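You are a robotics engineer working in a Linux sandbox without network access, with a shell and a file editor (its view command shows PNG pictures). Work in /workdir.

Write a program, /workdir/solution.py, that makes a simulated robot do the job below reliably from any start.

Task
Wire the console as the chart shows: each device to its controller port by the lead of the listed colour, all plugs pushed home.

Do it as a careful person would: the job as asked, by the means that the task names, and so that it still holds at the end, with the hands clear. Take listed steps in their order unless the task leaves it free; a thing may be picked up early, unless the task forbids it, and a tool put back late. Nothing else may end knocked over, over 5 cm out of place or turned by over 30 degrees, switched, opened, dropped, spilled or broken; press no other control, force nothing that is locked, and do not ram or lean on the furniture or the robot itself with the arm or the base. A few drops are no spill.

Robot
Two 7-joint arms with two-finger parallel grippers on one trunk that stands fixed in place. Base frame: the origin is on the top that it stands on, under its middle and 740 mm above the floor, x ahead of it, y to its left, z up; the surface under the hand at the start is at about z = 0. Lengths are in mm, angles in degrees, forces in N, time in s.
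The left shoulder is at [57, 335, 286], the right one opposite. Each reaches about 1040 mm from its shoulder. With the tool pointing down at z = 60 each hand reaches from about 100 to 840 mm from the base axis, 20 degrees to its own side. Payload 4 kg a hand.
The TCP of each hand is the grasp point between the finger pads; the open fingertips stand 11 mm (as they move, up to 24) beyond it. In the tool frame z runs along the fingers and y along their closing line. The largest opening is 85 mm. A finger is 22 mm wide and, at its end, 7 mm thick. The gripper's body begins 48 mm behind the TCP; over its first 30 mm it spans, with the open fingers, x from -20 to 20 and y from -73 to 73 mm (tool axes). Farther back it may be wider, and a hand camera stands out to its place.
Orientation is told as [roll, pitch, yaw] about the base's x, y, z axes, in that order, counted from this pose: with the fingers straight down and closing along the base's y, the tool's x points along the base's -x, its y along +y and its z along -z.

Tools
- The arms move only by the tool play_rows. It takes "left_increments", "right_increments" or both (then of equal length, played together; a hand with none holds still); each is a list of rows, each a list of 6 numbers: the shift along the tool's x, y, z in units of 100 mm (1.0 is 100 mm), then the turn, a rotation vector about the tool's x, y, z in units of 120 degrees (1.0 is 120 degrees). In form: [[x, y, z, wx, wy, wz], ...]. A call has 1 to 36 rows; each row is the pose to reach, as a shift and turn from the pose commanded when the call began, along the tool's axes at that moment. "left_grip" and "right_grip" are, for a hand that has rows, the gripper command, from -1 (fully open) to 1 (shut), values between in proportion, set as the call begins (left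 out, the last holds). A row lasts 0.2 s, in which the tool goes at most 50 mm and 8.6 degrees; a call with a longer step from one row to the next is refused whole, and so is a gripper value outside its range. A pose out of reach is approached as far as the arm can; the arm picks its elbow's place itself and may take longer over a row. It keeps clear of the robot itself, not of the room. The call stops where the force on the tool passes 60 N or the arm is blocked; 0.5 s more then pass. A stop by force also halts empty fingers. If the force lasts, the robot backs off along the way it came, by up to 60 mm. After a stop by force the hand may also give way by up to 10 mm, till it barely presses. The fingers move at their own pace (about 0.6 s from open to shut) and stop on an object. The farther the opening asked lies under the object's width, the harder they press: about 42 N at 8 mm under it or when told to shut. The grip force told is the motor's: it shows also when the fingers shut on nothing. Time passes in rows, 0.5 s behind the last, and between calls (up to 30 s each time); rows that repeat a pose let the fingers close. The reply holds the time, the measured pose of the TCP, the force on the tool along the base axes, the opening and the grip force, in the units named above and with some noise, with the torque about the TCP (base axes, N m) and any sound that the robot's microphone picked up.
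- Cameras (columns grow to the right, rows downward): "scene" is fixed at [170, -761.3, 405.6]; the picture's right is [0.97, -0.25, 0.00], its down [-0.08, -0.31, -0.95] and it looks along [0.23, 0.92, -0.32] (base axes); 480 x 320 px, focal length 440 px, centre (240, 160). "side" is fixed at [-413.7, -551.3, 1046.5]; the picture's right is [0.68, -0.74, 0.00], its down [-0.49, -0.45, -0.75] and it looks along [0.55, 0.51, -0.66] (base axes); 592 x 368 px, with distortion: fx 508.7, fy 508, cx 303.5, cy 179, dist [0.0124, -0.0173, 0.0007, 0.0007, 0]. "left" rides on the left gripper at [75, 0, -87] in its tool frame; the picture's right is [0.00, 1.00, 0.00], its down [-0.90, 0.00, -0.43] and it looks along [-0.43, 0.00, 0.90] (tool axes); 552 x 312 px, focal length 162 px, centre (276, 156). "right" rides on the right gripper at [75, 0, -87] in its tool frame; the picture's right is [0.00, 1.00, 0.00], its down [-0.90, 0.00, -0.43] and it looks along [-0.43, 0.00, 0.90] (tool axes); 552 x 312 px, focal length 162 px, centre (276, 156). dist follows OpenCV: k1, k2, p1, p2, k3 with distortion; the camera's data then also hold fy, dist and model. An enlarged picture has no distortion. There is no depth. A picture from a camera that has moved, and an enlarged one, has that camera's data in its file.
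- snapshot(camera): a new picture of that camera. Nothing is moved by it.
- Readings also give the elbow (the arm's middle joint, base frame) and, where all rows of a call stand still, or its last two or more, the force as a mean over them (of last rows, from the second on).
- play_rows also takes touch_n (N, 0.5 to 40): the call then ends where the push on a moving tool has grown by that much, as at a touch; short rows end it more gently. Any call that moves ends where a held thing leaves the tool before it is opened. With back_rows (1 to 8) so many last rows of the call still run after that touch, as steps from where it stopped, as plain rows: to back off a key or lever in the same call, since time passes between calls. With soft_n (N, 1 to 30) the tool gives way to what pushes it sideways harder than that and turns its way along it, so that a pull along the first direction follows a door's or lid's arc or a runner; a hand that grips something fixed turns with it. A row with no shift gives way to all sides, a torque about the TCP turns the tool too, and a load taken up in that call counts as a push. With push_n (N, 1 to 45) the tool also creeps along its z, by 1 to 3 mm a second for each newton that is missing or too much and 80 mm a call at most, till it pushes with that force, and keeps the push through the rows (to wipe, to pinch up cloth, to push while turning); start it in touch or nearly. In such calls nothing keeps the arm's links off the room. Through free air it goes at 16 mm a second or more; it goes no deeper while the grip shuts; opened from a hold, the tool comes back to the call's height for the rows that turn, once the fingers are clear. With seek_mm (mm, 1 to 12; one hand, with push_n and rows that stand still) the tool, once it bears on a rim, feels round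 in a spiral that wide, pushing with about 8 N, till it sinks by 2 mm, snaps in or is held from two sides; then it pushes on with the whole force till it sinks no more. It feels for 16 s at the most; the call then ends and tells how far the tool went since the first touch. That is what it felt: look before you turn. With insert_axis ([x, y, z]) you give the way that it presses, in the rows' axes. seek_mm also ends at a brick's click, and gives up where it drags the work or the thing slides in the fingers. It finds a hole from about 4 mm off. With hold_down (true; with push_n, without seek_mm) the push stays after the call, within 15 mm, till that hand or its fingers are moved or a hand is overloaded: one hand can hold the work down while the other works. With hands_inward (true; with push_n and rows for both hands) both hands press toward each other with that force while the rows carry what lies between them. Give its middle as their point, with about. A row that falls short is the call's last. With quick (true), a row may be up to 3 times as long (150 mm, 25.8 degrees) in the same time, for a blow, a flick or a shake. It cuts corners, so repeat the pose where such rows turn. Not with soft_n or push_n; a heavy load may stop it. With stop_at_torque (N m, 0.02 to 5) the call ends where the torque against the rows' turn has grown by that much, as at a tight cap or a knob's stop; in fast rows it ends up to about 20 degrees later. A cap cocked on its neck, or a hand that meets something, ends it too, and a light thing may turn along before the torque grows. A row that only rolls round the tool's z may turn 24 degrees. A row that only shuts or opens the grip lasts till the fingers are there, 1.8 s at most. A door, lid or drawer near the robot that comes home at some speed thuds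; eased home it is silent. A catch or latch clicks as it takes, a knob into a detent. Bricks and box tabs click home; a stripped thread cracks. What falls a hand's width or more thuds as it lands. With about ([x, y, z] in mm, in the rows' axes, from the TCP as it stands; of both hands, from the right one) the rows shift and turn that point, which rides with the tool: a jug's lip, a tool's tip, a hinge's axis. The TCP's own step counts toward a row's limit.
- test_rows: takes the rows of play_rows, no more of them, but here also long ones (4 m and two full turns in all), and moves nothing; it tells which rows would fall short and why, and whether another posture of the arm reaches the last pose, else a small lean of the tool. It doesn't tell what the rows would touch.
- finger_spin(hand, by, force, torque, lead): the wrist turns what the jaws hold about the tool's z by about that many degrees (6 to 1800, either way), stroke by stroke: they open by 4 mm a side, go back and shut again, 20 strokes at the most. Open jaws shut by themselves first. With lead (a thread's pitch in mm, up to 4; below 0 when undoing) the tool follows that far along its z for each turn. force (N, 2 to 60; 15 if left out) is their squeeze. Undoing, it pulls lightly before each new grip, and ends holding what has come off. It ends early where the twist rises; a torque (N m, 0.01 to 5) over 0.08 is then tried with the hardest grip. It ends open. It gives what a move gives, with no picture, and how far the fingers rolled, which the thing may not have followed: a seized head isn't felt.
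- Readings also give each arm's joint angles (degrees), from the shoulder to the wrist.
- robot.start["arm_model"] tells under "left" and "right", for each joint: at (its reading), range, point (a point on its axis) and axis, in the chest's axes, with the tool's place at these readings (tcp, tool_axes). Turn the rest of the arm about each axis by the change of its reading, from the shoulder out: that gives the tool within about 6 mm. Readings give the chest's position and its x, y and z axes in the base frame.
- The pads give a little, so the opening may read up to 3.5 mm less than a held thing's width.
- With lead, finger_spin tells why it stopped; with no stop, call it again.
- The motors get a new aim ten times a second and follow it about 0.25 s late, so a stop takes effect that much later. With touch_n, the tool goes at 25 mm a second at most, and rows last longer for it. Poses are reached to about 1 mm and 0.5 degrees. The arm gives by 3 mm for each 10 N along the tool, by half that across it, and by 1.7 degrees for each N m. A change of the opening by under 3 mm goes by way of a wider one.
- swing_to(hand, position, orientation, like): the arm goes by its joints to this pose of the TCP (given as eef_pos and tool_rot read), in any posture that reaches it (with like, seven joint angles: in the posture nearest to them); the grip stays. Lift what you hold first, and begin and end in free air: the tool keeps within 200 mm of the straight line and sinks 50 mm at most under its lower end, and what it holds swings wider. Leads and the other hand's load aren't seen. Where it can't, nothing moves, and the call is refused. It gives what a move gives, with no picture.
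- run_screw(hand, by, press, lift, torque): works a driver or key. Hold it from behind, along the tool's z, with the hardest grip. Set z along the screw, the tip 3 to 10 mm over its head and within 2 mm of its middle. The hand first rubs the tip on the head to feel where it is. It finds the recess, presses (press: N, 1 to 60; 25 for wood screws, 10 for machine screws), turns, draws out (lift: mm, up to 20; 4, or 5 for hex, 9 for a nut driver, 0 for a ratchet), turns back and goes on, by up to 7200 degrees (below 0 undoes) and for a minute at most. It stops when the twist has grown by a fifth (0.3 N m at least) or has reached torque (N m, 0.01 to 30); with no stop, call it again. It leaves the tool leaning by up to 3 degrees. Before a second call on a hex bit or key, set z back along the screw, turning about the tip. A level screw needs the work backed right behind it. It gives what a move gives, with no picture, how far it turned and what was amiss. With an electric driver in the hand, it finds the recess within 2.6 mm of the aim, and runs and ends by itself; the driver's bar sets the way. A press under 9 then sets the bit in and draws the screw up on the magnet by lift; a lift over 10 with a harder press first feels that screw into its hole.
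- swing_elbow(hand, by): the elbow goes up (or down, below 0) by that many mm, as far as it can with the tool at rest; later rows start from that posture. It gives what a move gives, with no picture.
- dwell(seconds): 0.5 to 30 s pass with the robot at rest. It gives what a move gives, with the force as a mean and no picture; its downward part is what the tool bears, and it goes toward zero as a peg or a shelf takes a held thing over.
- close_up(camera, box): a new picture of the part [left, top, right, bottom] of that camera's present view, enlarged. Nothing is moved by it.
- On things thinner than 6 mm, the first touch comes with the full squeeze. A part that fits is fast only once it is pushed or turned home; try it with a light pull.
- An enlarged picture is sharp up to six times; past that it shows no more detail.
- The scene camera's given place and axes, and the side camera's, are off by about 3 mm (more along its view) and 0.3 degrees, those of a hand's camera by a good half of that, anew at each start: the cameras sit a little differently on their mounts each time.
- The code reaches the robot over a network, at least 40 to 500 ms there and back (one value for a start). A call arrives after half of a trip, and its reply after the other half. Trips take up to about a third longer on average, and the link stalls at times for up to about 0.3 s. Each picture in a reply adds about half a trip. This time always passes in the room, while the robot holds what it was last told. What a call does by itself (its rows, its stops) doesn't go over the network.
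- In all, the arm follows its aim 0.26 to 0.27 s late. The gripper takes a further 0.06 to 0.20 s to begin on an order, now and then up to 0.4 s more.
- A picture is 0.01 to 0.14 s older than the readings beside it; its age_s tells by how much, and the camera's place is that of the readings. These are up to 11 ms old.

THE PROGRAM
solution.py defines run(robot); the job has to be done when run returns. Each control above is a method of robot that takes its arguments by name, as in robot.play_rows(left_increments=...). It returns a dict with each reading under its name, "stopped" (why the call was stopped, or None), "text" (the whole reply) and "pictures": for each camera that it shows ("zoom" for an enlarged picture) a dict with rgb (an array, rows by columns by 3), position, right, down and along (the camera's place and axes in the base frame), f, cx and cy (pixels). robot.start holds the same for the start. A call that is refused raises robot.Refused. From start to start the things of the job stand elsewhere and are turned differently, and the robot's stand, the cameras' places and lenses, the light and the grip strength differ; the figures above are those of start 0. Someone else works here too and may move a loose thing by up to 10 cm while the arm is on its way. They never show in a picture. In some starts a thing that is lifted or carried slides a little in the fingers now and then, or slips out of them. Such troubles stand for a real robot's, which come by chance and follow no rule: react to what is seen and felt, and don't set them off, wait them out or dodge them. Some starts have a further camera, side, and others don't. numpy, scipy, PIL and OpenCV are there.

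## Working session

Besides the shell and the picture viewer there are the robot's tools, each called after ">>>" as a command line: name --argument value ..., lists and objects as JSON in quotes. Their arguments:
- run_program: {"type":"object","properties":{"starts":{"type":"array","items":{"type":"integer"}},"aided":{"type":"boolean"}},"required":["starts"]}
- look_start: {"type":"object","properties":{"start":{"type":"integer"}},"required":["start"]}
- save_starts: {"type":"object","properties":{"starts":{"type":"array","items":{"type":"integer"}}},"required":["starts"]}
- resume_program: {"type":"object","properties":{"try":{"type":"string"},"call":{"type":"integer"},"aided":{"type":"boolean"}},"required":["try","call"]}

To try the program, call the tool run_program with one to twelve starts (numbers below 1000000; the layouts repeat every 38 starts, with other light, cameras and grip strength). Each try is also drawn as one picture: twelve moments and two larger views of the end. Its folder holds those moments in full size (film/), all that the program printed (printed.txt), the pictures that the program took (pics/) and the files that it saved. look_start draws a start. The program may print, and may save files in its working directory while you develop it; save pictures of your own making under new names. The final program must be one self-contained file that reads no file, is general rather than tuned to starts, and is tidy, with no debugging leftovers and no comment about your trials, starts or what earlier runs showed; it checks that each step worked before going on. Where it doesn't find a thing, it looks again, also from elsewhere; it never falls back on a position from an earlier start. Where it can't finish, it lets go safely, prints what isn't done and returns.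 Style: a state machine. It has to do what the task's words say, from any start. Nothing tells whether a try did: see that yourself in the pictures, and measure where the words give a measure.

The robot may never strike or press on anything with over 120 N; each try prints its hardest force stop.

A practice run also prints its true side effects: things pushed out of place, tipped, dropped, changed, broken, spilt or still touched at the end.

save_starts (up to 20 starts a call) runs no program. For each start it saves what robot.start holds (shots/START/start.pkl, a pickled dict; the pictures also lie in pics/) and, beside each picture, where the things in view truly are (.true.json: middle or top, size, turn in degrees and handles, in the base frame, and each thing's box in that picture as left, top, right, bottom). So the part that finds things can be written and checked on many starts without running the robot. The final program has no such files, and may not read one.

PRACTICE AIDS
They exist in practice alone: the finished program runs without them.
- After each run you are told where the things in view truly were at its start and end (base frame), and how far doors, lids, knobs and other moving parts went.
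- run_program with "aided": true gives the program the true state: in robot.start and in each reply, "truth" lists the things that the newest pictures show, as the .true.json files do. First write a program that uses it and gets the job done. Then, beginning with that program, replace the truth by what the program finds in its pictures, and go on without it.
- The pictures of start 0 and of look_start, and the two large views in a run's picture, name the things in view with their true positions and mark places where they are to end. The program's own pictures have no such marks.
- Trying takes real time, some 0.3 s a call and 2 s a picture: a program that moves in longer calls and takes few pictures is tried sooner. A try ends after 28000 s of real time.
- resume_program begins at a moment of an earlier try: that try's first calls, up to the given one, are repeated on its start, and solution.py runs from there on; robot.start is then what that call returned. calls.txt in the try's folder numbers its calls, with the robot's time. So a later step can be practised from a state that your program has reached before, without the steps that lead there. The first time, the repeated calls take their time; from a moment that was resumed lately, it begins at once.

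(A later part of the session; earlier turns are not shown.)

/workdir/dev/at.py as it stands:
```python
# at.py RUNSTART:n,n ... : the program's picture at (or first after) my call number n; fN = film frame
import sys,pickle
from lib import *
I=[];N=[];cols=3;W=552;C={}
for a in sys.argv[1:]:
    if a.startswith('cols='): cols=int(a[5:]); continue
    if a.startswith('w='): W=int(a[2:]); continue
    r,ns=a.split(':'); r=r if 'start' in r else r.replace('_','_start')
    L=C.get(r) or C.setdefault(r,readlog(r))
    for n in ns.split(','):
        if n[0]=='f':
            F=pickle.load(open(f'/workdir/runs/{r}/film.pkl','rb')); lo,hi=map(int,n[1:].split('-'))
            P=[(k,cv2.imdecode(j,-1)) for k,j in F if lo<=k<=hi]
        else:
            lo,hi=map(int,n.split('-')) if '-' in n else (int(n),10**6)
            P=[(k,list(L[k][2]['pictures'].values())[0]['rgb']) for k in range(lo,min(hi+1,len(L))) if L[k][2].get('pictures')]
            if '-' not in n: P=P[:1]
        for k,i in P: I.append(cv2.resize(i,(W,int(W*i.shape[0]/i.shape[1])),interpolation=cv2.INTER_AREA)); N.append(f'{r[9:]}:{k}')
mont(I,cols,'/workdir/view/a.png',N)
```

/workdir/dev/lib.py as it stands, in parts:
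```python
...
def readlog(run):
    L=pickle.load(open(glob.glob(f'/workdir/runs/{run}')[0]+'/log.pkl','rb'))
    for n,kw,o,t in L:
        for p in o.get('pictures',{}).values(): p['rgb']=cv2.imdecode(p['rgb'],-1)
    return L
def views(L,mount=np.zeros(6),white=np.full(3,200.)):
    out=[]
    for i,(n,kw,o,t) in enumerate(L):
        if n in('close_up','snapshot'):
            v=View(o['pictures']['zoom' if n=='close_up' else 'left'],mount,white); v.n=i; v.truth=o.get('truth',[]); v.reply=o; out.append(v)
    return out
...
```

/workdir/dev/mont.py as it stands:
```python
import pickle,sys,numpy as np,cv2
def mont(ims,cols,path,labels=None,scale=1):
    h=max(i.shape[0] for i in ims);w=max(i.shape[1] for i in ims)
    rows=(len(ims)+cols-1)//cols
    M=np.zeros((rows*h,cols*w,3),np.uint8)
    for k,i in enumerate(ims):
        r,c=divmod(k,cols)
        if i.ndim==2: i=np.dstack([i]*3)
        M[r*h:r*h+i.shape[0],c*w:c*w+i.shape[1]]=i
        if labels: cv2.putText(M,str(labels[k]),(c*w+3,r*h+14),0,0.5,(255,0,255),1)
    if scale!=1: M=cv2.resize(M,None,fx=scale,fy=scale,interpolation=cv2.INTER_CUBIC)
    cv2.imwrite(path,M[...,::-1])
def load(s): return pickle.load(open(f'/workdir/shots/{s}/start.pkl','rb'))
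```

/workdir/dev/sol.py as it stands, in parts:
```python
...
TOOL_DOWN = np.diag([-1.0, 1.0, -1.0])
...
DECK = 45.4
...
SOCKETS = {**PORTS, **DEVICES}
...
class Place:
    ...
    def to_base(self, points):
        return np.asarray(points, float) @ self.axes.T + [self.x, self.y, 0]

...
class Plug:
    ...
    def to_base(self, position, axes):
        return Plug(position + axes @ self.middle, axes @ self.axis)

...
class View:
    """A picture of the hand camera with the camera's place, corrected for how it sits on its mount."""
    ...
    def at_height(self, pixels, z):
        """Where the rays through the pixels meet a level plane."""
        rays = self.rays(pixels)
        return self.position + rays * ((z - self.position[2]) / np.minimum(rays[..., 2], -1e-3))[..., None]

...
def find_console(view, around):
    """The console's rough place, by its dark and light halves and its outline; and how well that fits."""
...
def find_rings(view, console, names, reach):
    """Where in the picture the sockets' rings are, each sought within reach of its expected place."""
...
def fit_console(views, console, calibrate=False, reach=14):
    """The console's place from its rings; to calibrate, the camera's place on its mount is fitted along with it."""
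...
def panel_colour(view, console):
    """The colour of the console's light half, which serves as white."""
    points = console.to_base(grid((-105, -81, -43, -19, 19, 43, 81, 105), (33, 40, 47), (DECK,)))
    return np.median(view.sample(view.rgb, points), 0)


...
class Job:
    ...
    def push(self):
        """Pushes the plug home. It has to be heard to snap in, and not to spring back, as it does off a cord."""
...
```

View /workdir/view/a.png

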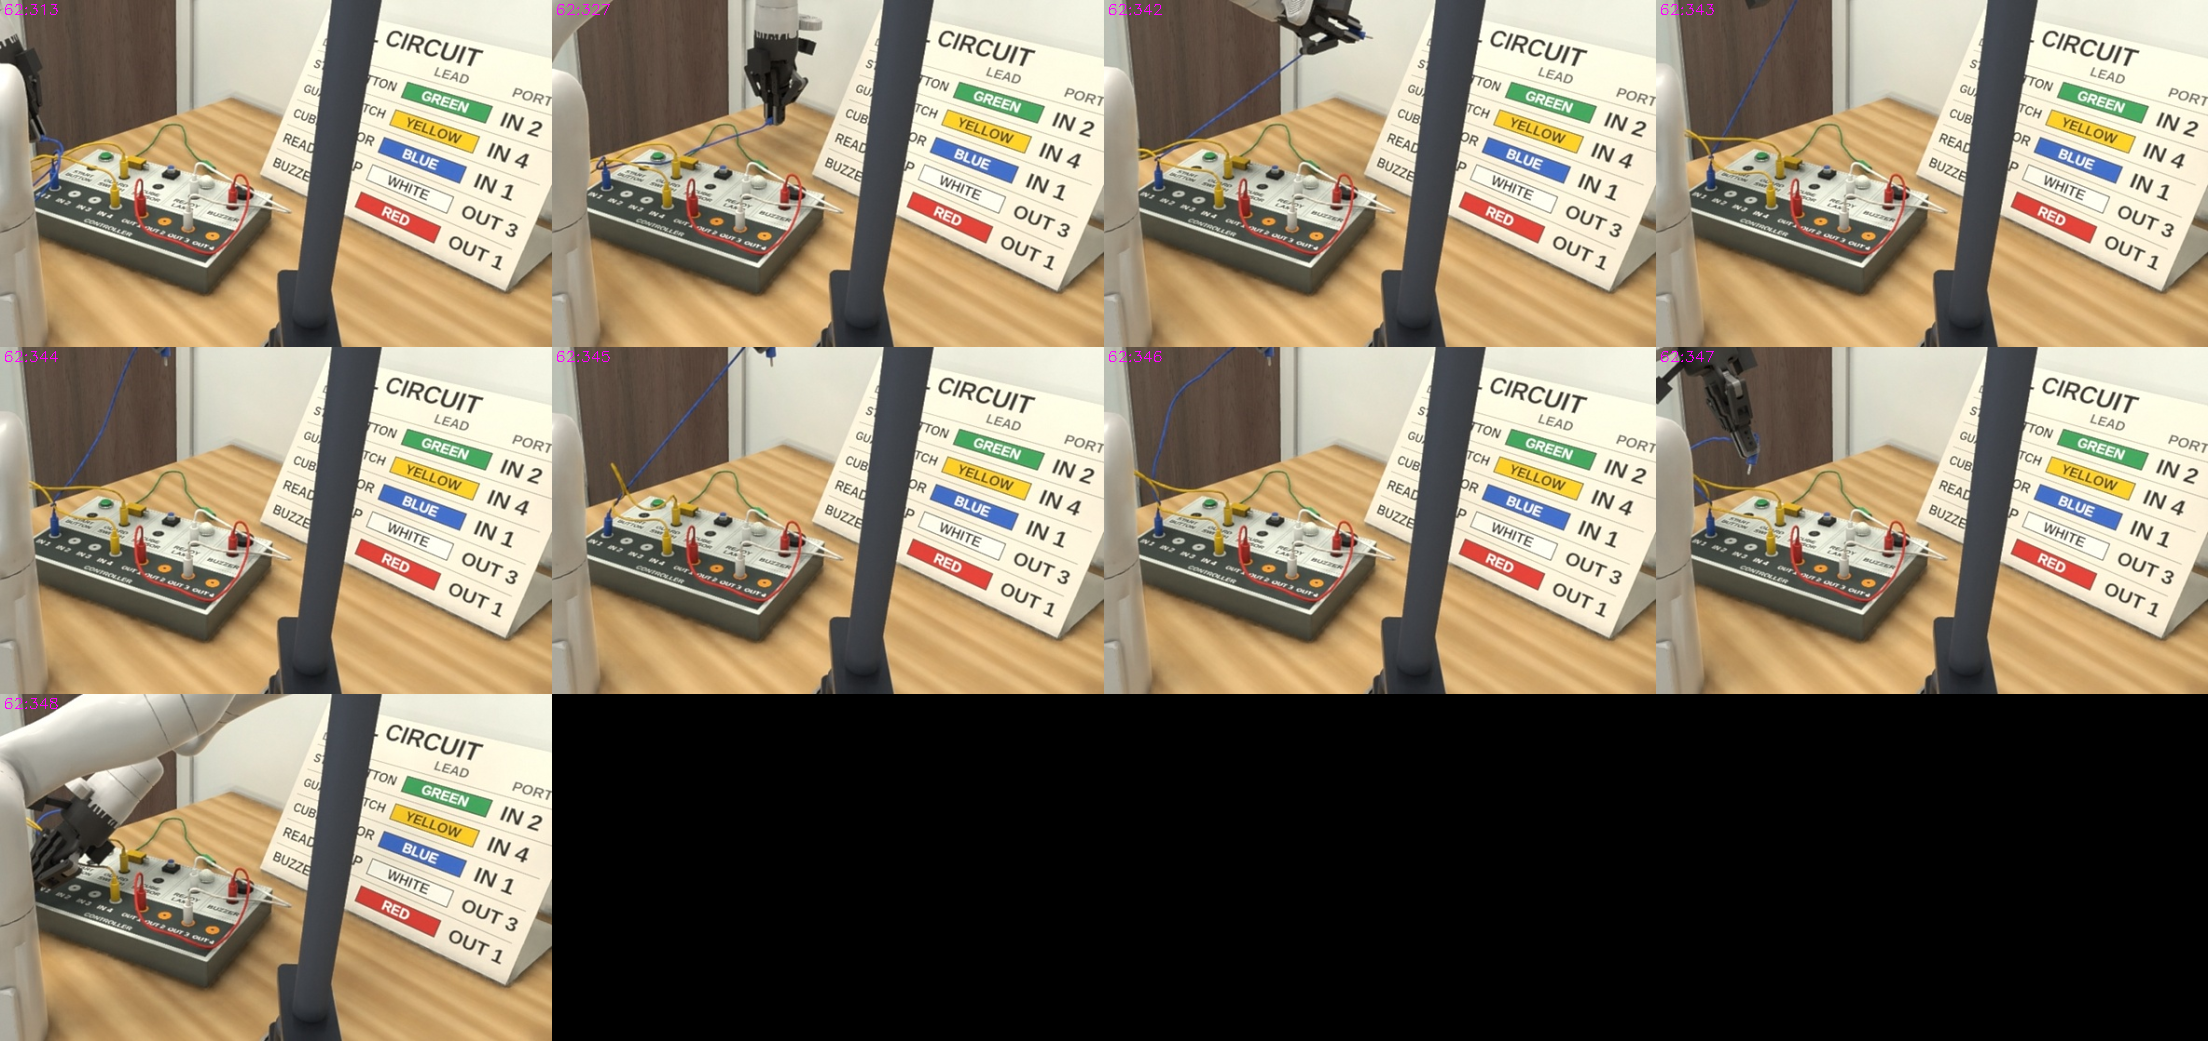

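```bash
cd /workdir/dev; python3 at.py 022_62:333-334,354-358 cols=3 w=480; ls ../runs/022_start62/film; sed -n '/\[352\]/,/\[358\]/p' ../runs/022_start62/printed.txt | cut -c1-250 | grep -v detour; sed -n '345,372p' ../runs/022_start62/calls.txt | cut -c1-10 | head -0
```

```text
00_0s.png
01_64s.png
02_103s.png
03_168s.png
04_271s.png
05_429s.png
06_607s.png
07_857s.png
08_1064s.png
09_1323s.png
10_1545s.png
11_1856s.png
   [352] t=880.3 (2) play_ l [233.5, 407.6, 102.7] F [0.7, 1.1, 0.2] w 26.3 q [68, 61, 71, 134, 161, -50, 79]
   [353] t=886.2 (2) swing l [343.4, 424.3, 222.3] F [-0.8, -0.4, 0.0] w 26.3 q [37, 42, 84, 105, 154, -87, 56]
   [354] close_up
   [355] snapshot
   drift -36
   found [(-264.0, -265.0, 6.0, -145)]
Setback in 'approach': there is no free way for the arm.
   [356] t=896.0 (3) swing l [292.9, 4.8, 376.7] F [-1.0, 1.0, -0.5] w 26.3 q [70, 25, 36, 68, 161, -108, 3]
   [357] close_up
   [358] close_up
```

View /workdir/view/a.png

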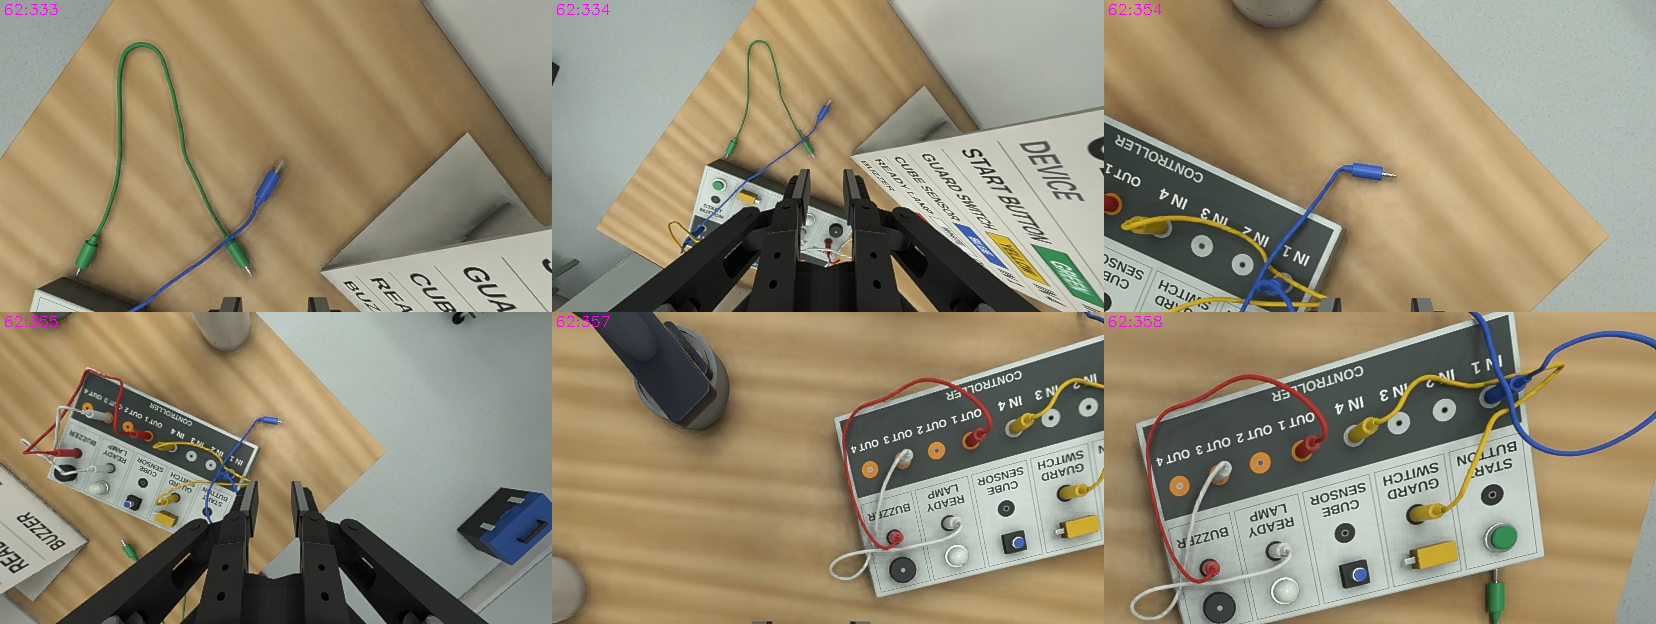

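```bash
cd /workdir/dev; sed -n '/blue plug is home in IN 1/,/\[318\]/p' ../runs/022_start62/printed.txt | cut -c1-150 | grep -v -E "close_up|snapshot|REFUSED" | head -34; python3 at.py 022_62:f270-313,296-312 cols=4 w=360
```

```text
The blue plug is home in IN 1.
   [301] t=719.0 (2) play_ l [342.1, 172.0, 70.0] F [0.9, 0.1, 0.7] w 22.4 q [9, 56, -11, 87, -8, 83, -18]
   [302] t=720.2 (2) play_ l [376.7, 174.2, 98.7] F [-0.8, -0.8, -1.0] w 22.4 q [8, 56, -10, 79, -8, 91, -19]
   [303] t=721.5 (2) play_ l [375.2, 174.1, 173.1] F [-2.1, -0.3, -0.3] w 22.4 q [8, 49, -11, 78, -9, 99, -21]
   [304] t=729.6 (20) swing l [384.3, 416.5, 232.6] F [-0.6, -0.6, -0.1] w 22.4 q [27, 19, 54, 106, -12, 71, -149]
   found [(-313.0, -212.0, 6.0, -179)]
   [307] t=740.6 (4) swing l [306.6, 416.6, 97.8] F [-0.2, -0.1, 0.4] w 22.4 q [-14, 28, 19, 122, -19, 52, -4]
Taking blue at [-313. -212.] slant 110 cost 79 False 
   near 0.98 [ 0.  -1.2] 2.0
   [309] t=743.8 (1) play_ l [309.9, 419.3, 45.5] F [-0.6, 0.6, 0.0] w 26.4 q [-16, 36, 16, 123, -22, 44, 1]
   [310] t=745.9 (1) play_ l [310.6, 419.4, 28.4] F [0.9, 0.0, 0.0] w 26.4 q [-17, 39, 15, 123, -23, 41, 3]
   [311] t=747.1 (1) play_ l [310.6, 419.4, 28.3] F [0.1, 1.4, 0.2] w 13.2 q [-17, 39, 15, 123, -24, 41, 3]
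   [312] t=748.4 (2) play_ l [311.7, 418.2, 104.5] F [-0.2, -0.1, 0.6] w 13.2 q [-13, 28, 19, 120, -18, 54, -4]
   [313] t=762.5 (9) swing l [450.4, 407.2, 97.2] F [-0.3, 0.2, -0.5] w 13.2 q [-13, 36, 17, 105, -31, 58, -32]
   laying 1 [-400. -100.] -149 153
   [314] t=764.0 (2) play_ l [451.0, 413.7, 43.5] F [0.3, 0.5, -0.4] w 13.2 q [-15, 42, 14, 106, -34, 51, -27]
   [315] t=766.2 (3) play_ l [452.7, 412.6, 28.2] F [-0.3, -0.4, 1.3] w 13.2 q [-16, 44, 14, 106, -35, 49, -26] stopped in row 6 (left hand): the forc
   [316] t=767.3 (1) play_ l [452.7, 412.6, 28.2] F [-0.3, 0.0, 0.2] w 25.6 q [-16, 44, 14, 106, -35, 49, -26]
   [317] t=768.5 (1) play_ l [450.3, 411.6, 103.3] F [0.1, 0.3, 0.0] w 25.6 q [-13, 36, 17, 104, -30, 59, -32]
   [318] t=772.9 (2) swing l [389.9, 410.6, 233.2] F [0.7, -1.0, -0.4] w 25.6 q [-13, 4, 3, 118, -4, 50, 18]
```

View /workdir/view/a.png

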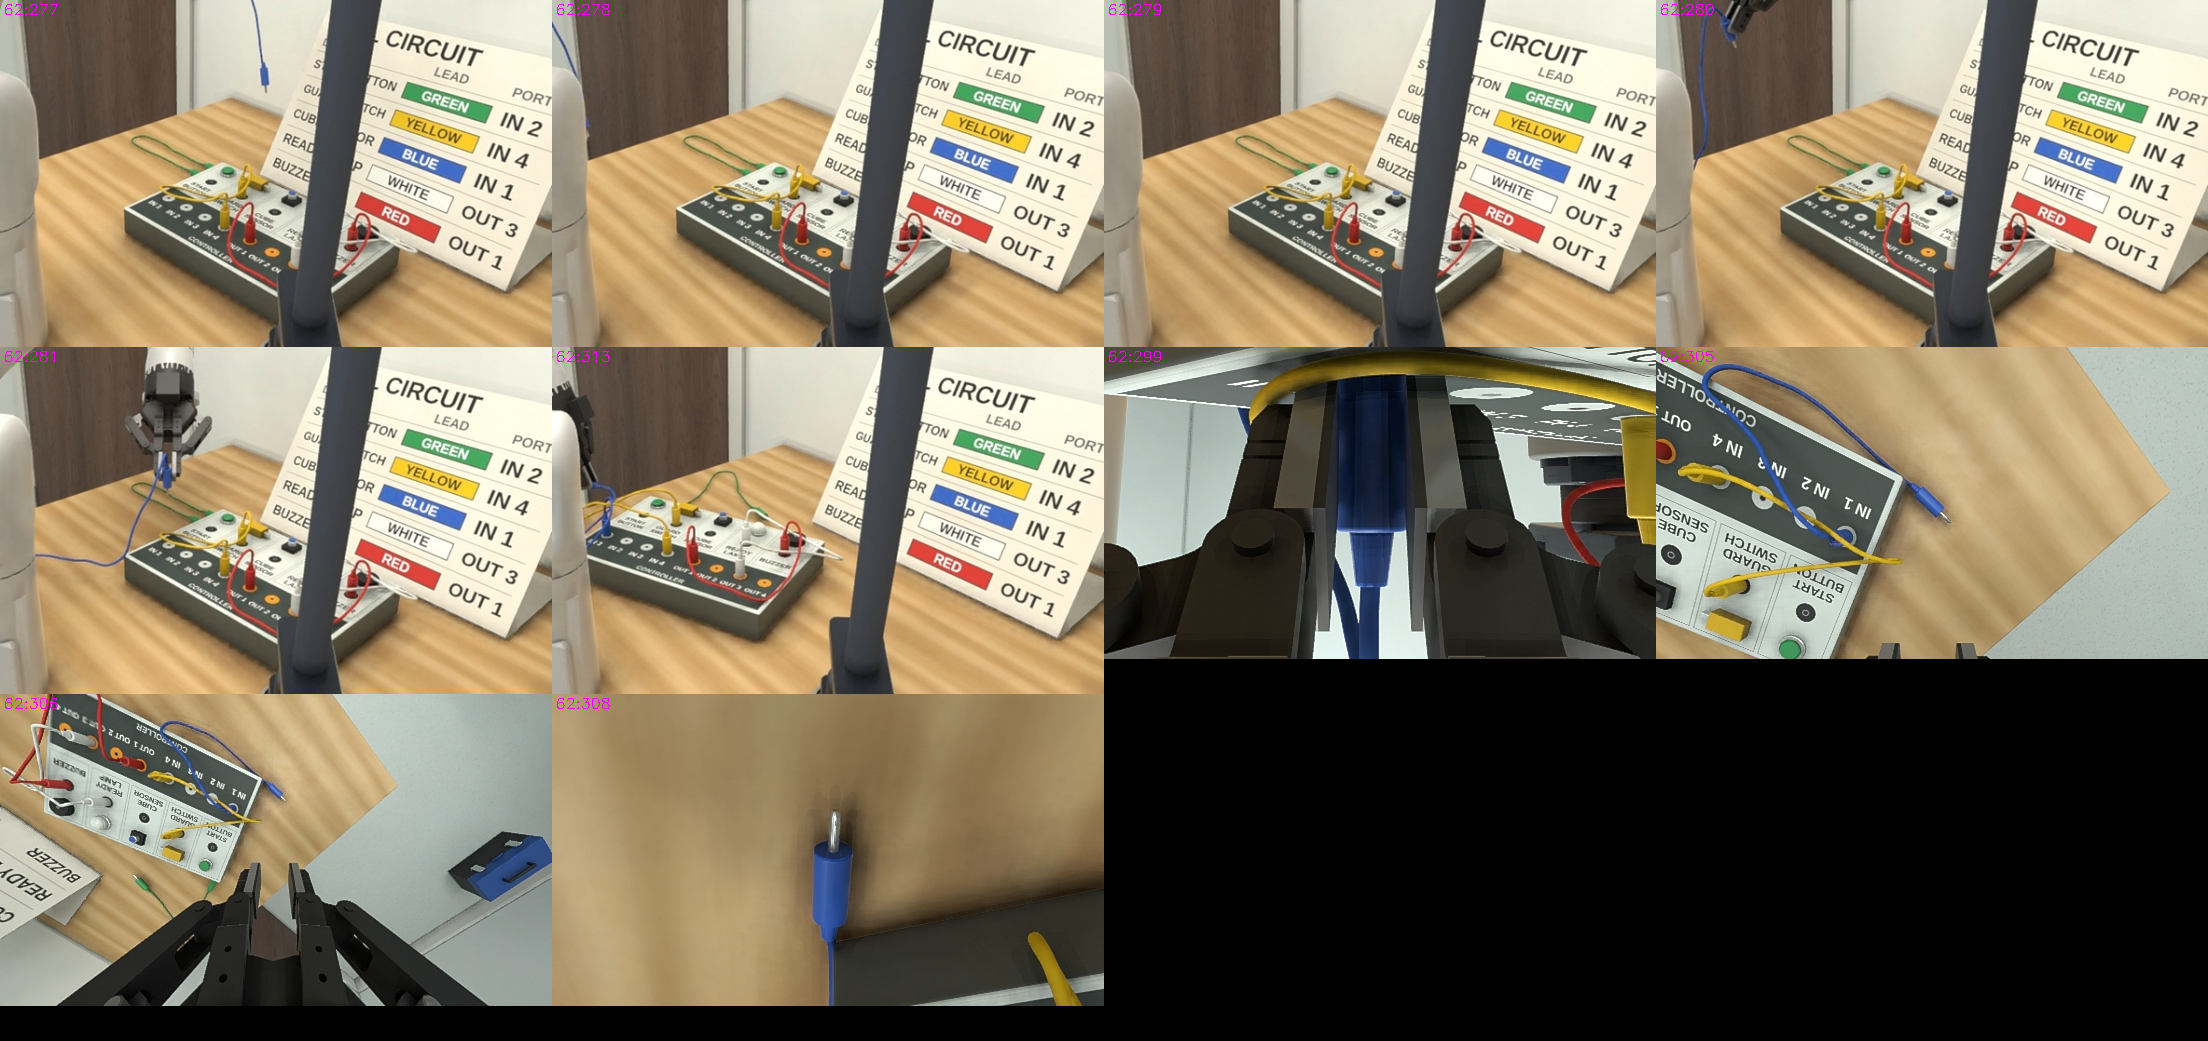

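```bash
cd /workdir/dev
cat > p_data.py <<'EOF'
# collects the pictures taken at each push into push.pkl
from lib import *
import re,os
D=pickle.load(open('push.pkl','rb')) if os.path.exists('push.pkl') else {}
for r in sorted(sum([glob.glob(f'/workdir/runs/{a}*') for a in sys.argv[1:]],[])):
    r=os.path.basename(r); L=readlog(r); V=views(L[:30])
    try:
        c,_=find_console(V[0],[330,90]); c,_=fit_console(V[:1],c)
        c,m=fit_console([V[k] for k in (3,4,7,8)],c,True); w=panel_colour(V[4],c)
    except Exception as e: print(r,e); continue
    rows=open(f'/workdir/runs/{r}/printed.txt').read().split('\n'); n=0; hole=None; col=None
    for i,l in enumerate(rows):
        x=re.match(r'\s+\[(\d+)\]',l)
        if x: n=int(x[1])
        x=re.match(r'Taking (\w+) ',l)
        if x: col=x[1]
        x=re.match(r'   console \S+ \S+ (\S+)',l)
        if x and float(x[1])>3 or l.startswith('   heights'): break
        if l.startswith('   ring '):
            p=np.array(L[n-1][2]['left_eef_pos']); name=min(SOCKETS,key=lambda s:np.linalg.norm(c.to_base([*SOCKETS[s],0])[:2]-p[:2]))
            v=View(L[n][2]['pictures']['zoom'],m,w); ring=find_rings(v,c,[name],5); sock=c.to_base([*SOCKETS[name],DECK])
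            hole=v.at_height(ring[name],DECK) if ring else sock
        if l.startswith('   depth') and hole is not None:
            k=max(j for j in range(n-2,n+1) if L[j][0]=='close_up'); pic=L[k][2]['pictures']['zoom']; o=L[k-1][2]
            pose=np.array(o['left_eef_pos']),Rotation.from_euler('xyz',o['left_tool_rot'],degrees=True).as_matrix()@TOOL_DOWN
            D[r[:4]+r[9:],k]=dict(pic={**pic,'rgb':cv2.imencode('.png',pic['rgb'])[1]},pose=pose,mount=m,white=w,col=col,name=name,hole=hole,sock=sock,ring=bool(ring),line=l.strip())
pickle.dump(D,open('push.pkl','wb')); print(len(D))
EOF
time python3 p_data.py 018 019 020 021 022
```

```text
019_start16 the console's sockets aren't seen
019_start17 the console's sockets aren't seen
019_start18 the console's sockets aren't seen
019_start19 the console's sockets aren't seen
019_start20 the console's sockets aren't seen
019_start21 the console's sockets aren't seen
019_start23 the console's sockets aren't seen
019_start24 the console's sockets aren't seen
020_start25 the console's sockets aren't seen
020_start26 the console's sockets aren't seen
020_start27 the console's sockets aren't seen
020_start38 the console's sockets aren't seen
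020_start40 the console's sockets aren't seen
020_start42 the console's sockets aren't seen
020_start50 the console's sockets aren't seen
020_start58 the console's sockets aren't seen
021_start41 the console's sockets aren't seen
021_start43 the console's sockets aren't seen
021_start44 the console's sockets aren't seen
021_start46 the console's sockets aren't seen
021_start47 the console's sockets aren't seen
021_start51 the console's sockets aren't seen
021_start53 the console's sockets aren't seen
021_start60 the console's sockets aren't seen
022_start39 the console's sockets aren't seen
022_start45 the console's sockets aren't seen
022_start48 the console's sockets aren't seen
022_start55 the console's sockets aren't seen
022_start62 the console's sockets aren't seen
022_start79 the console's sockets aren't seen
87
real	1m51.390s
user	1m45.222s
sys	0m2.236s
```

```bash
cd /workdir; ls; ls dev dev/src; wc -l dev/src/*
```

```text
dev
pics
runs
shots
solution.py
start0
view
dev:
at.py
b2.sh
base.py
brief.sh
build.sh
e1.py
e_tmp.py
exp1.py
exp2.py
exp3.py
feas.py
g_all.py
g_data.py
g_show.py
gather.py
gauge.pkl
held012.pkl
held_set.py
kin.py
lib.py
meas.py
meas2.py
meas3.py
meas4.py
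meas5.py
mon.sh
mont.py
p_data.py
pick.py
pp.py
push.pkl
pushes.py
replay.py
s3.sh
showlog.py
showpics.py
snap.py
sol.py
solution_v4dev.py
src
src_v1
src_v2
src_v3
src_v4
src_v5
src_v6a
src_v7a
src_v8
src_v9
sub.py
surv.py
swings.py
swings2.py
swings3.py
t_aim.py
t_cal.py
t_ch.py
t_col.py
t_con.py
t_det.py
t_gap.py
t_held.py
t_held2.py
t_ins.py
t_lay.py
t_lint.py
t_map.py
t_pass.py
t_pin.py
t_pl.py
t_pl2.py
t_plan.py
t_r.py
t_r2.py
t_reb.py
t_ref.py
t_seat.py
t_tab.py
t_touch.py
t_wall.py
t_wall2.py
t_why.py
t_x.py
wrap.py
x_aim.py

dev/src:
a_core.py
b_motion.py
c_view.py
d_console.py
e_chart.py
f_plugs.py
f_table.py
g_plan.py
h_job.py
   386 dev/src/a_core.py
   274 dev/src/b_motion.py
   109 dev/src/c_view.py
   101 dev/src/d_console.py
   118 dev/src/e_chart.py
   195 dev/src/f_plugs.py
    26 dev/src/f_table.py
   296 dev/src/g_plan.py
   619 dev/src/h_job.py
  2124 total
```

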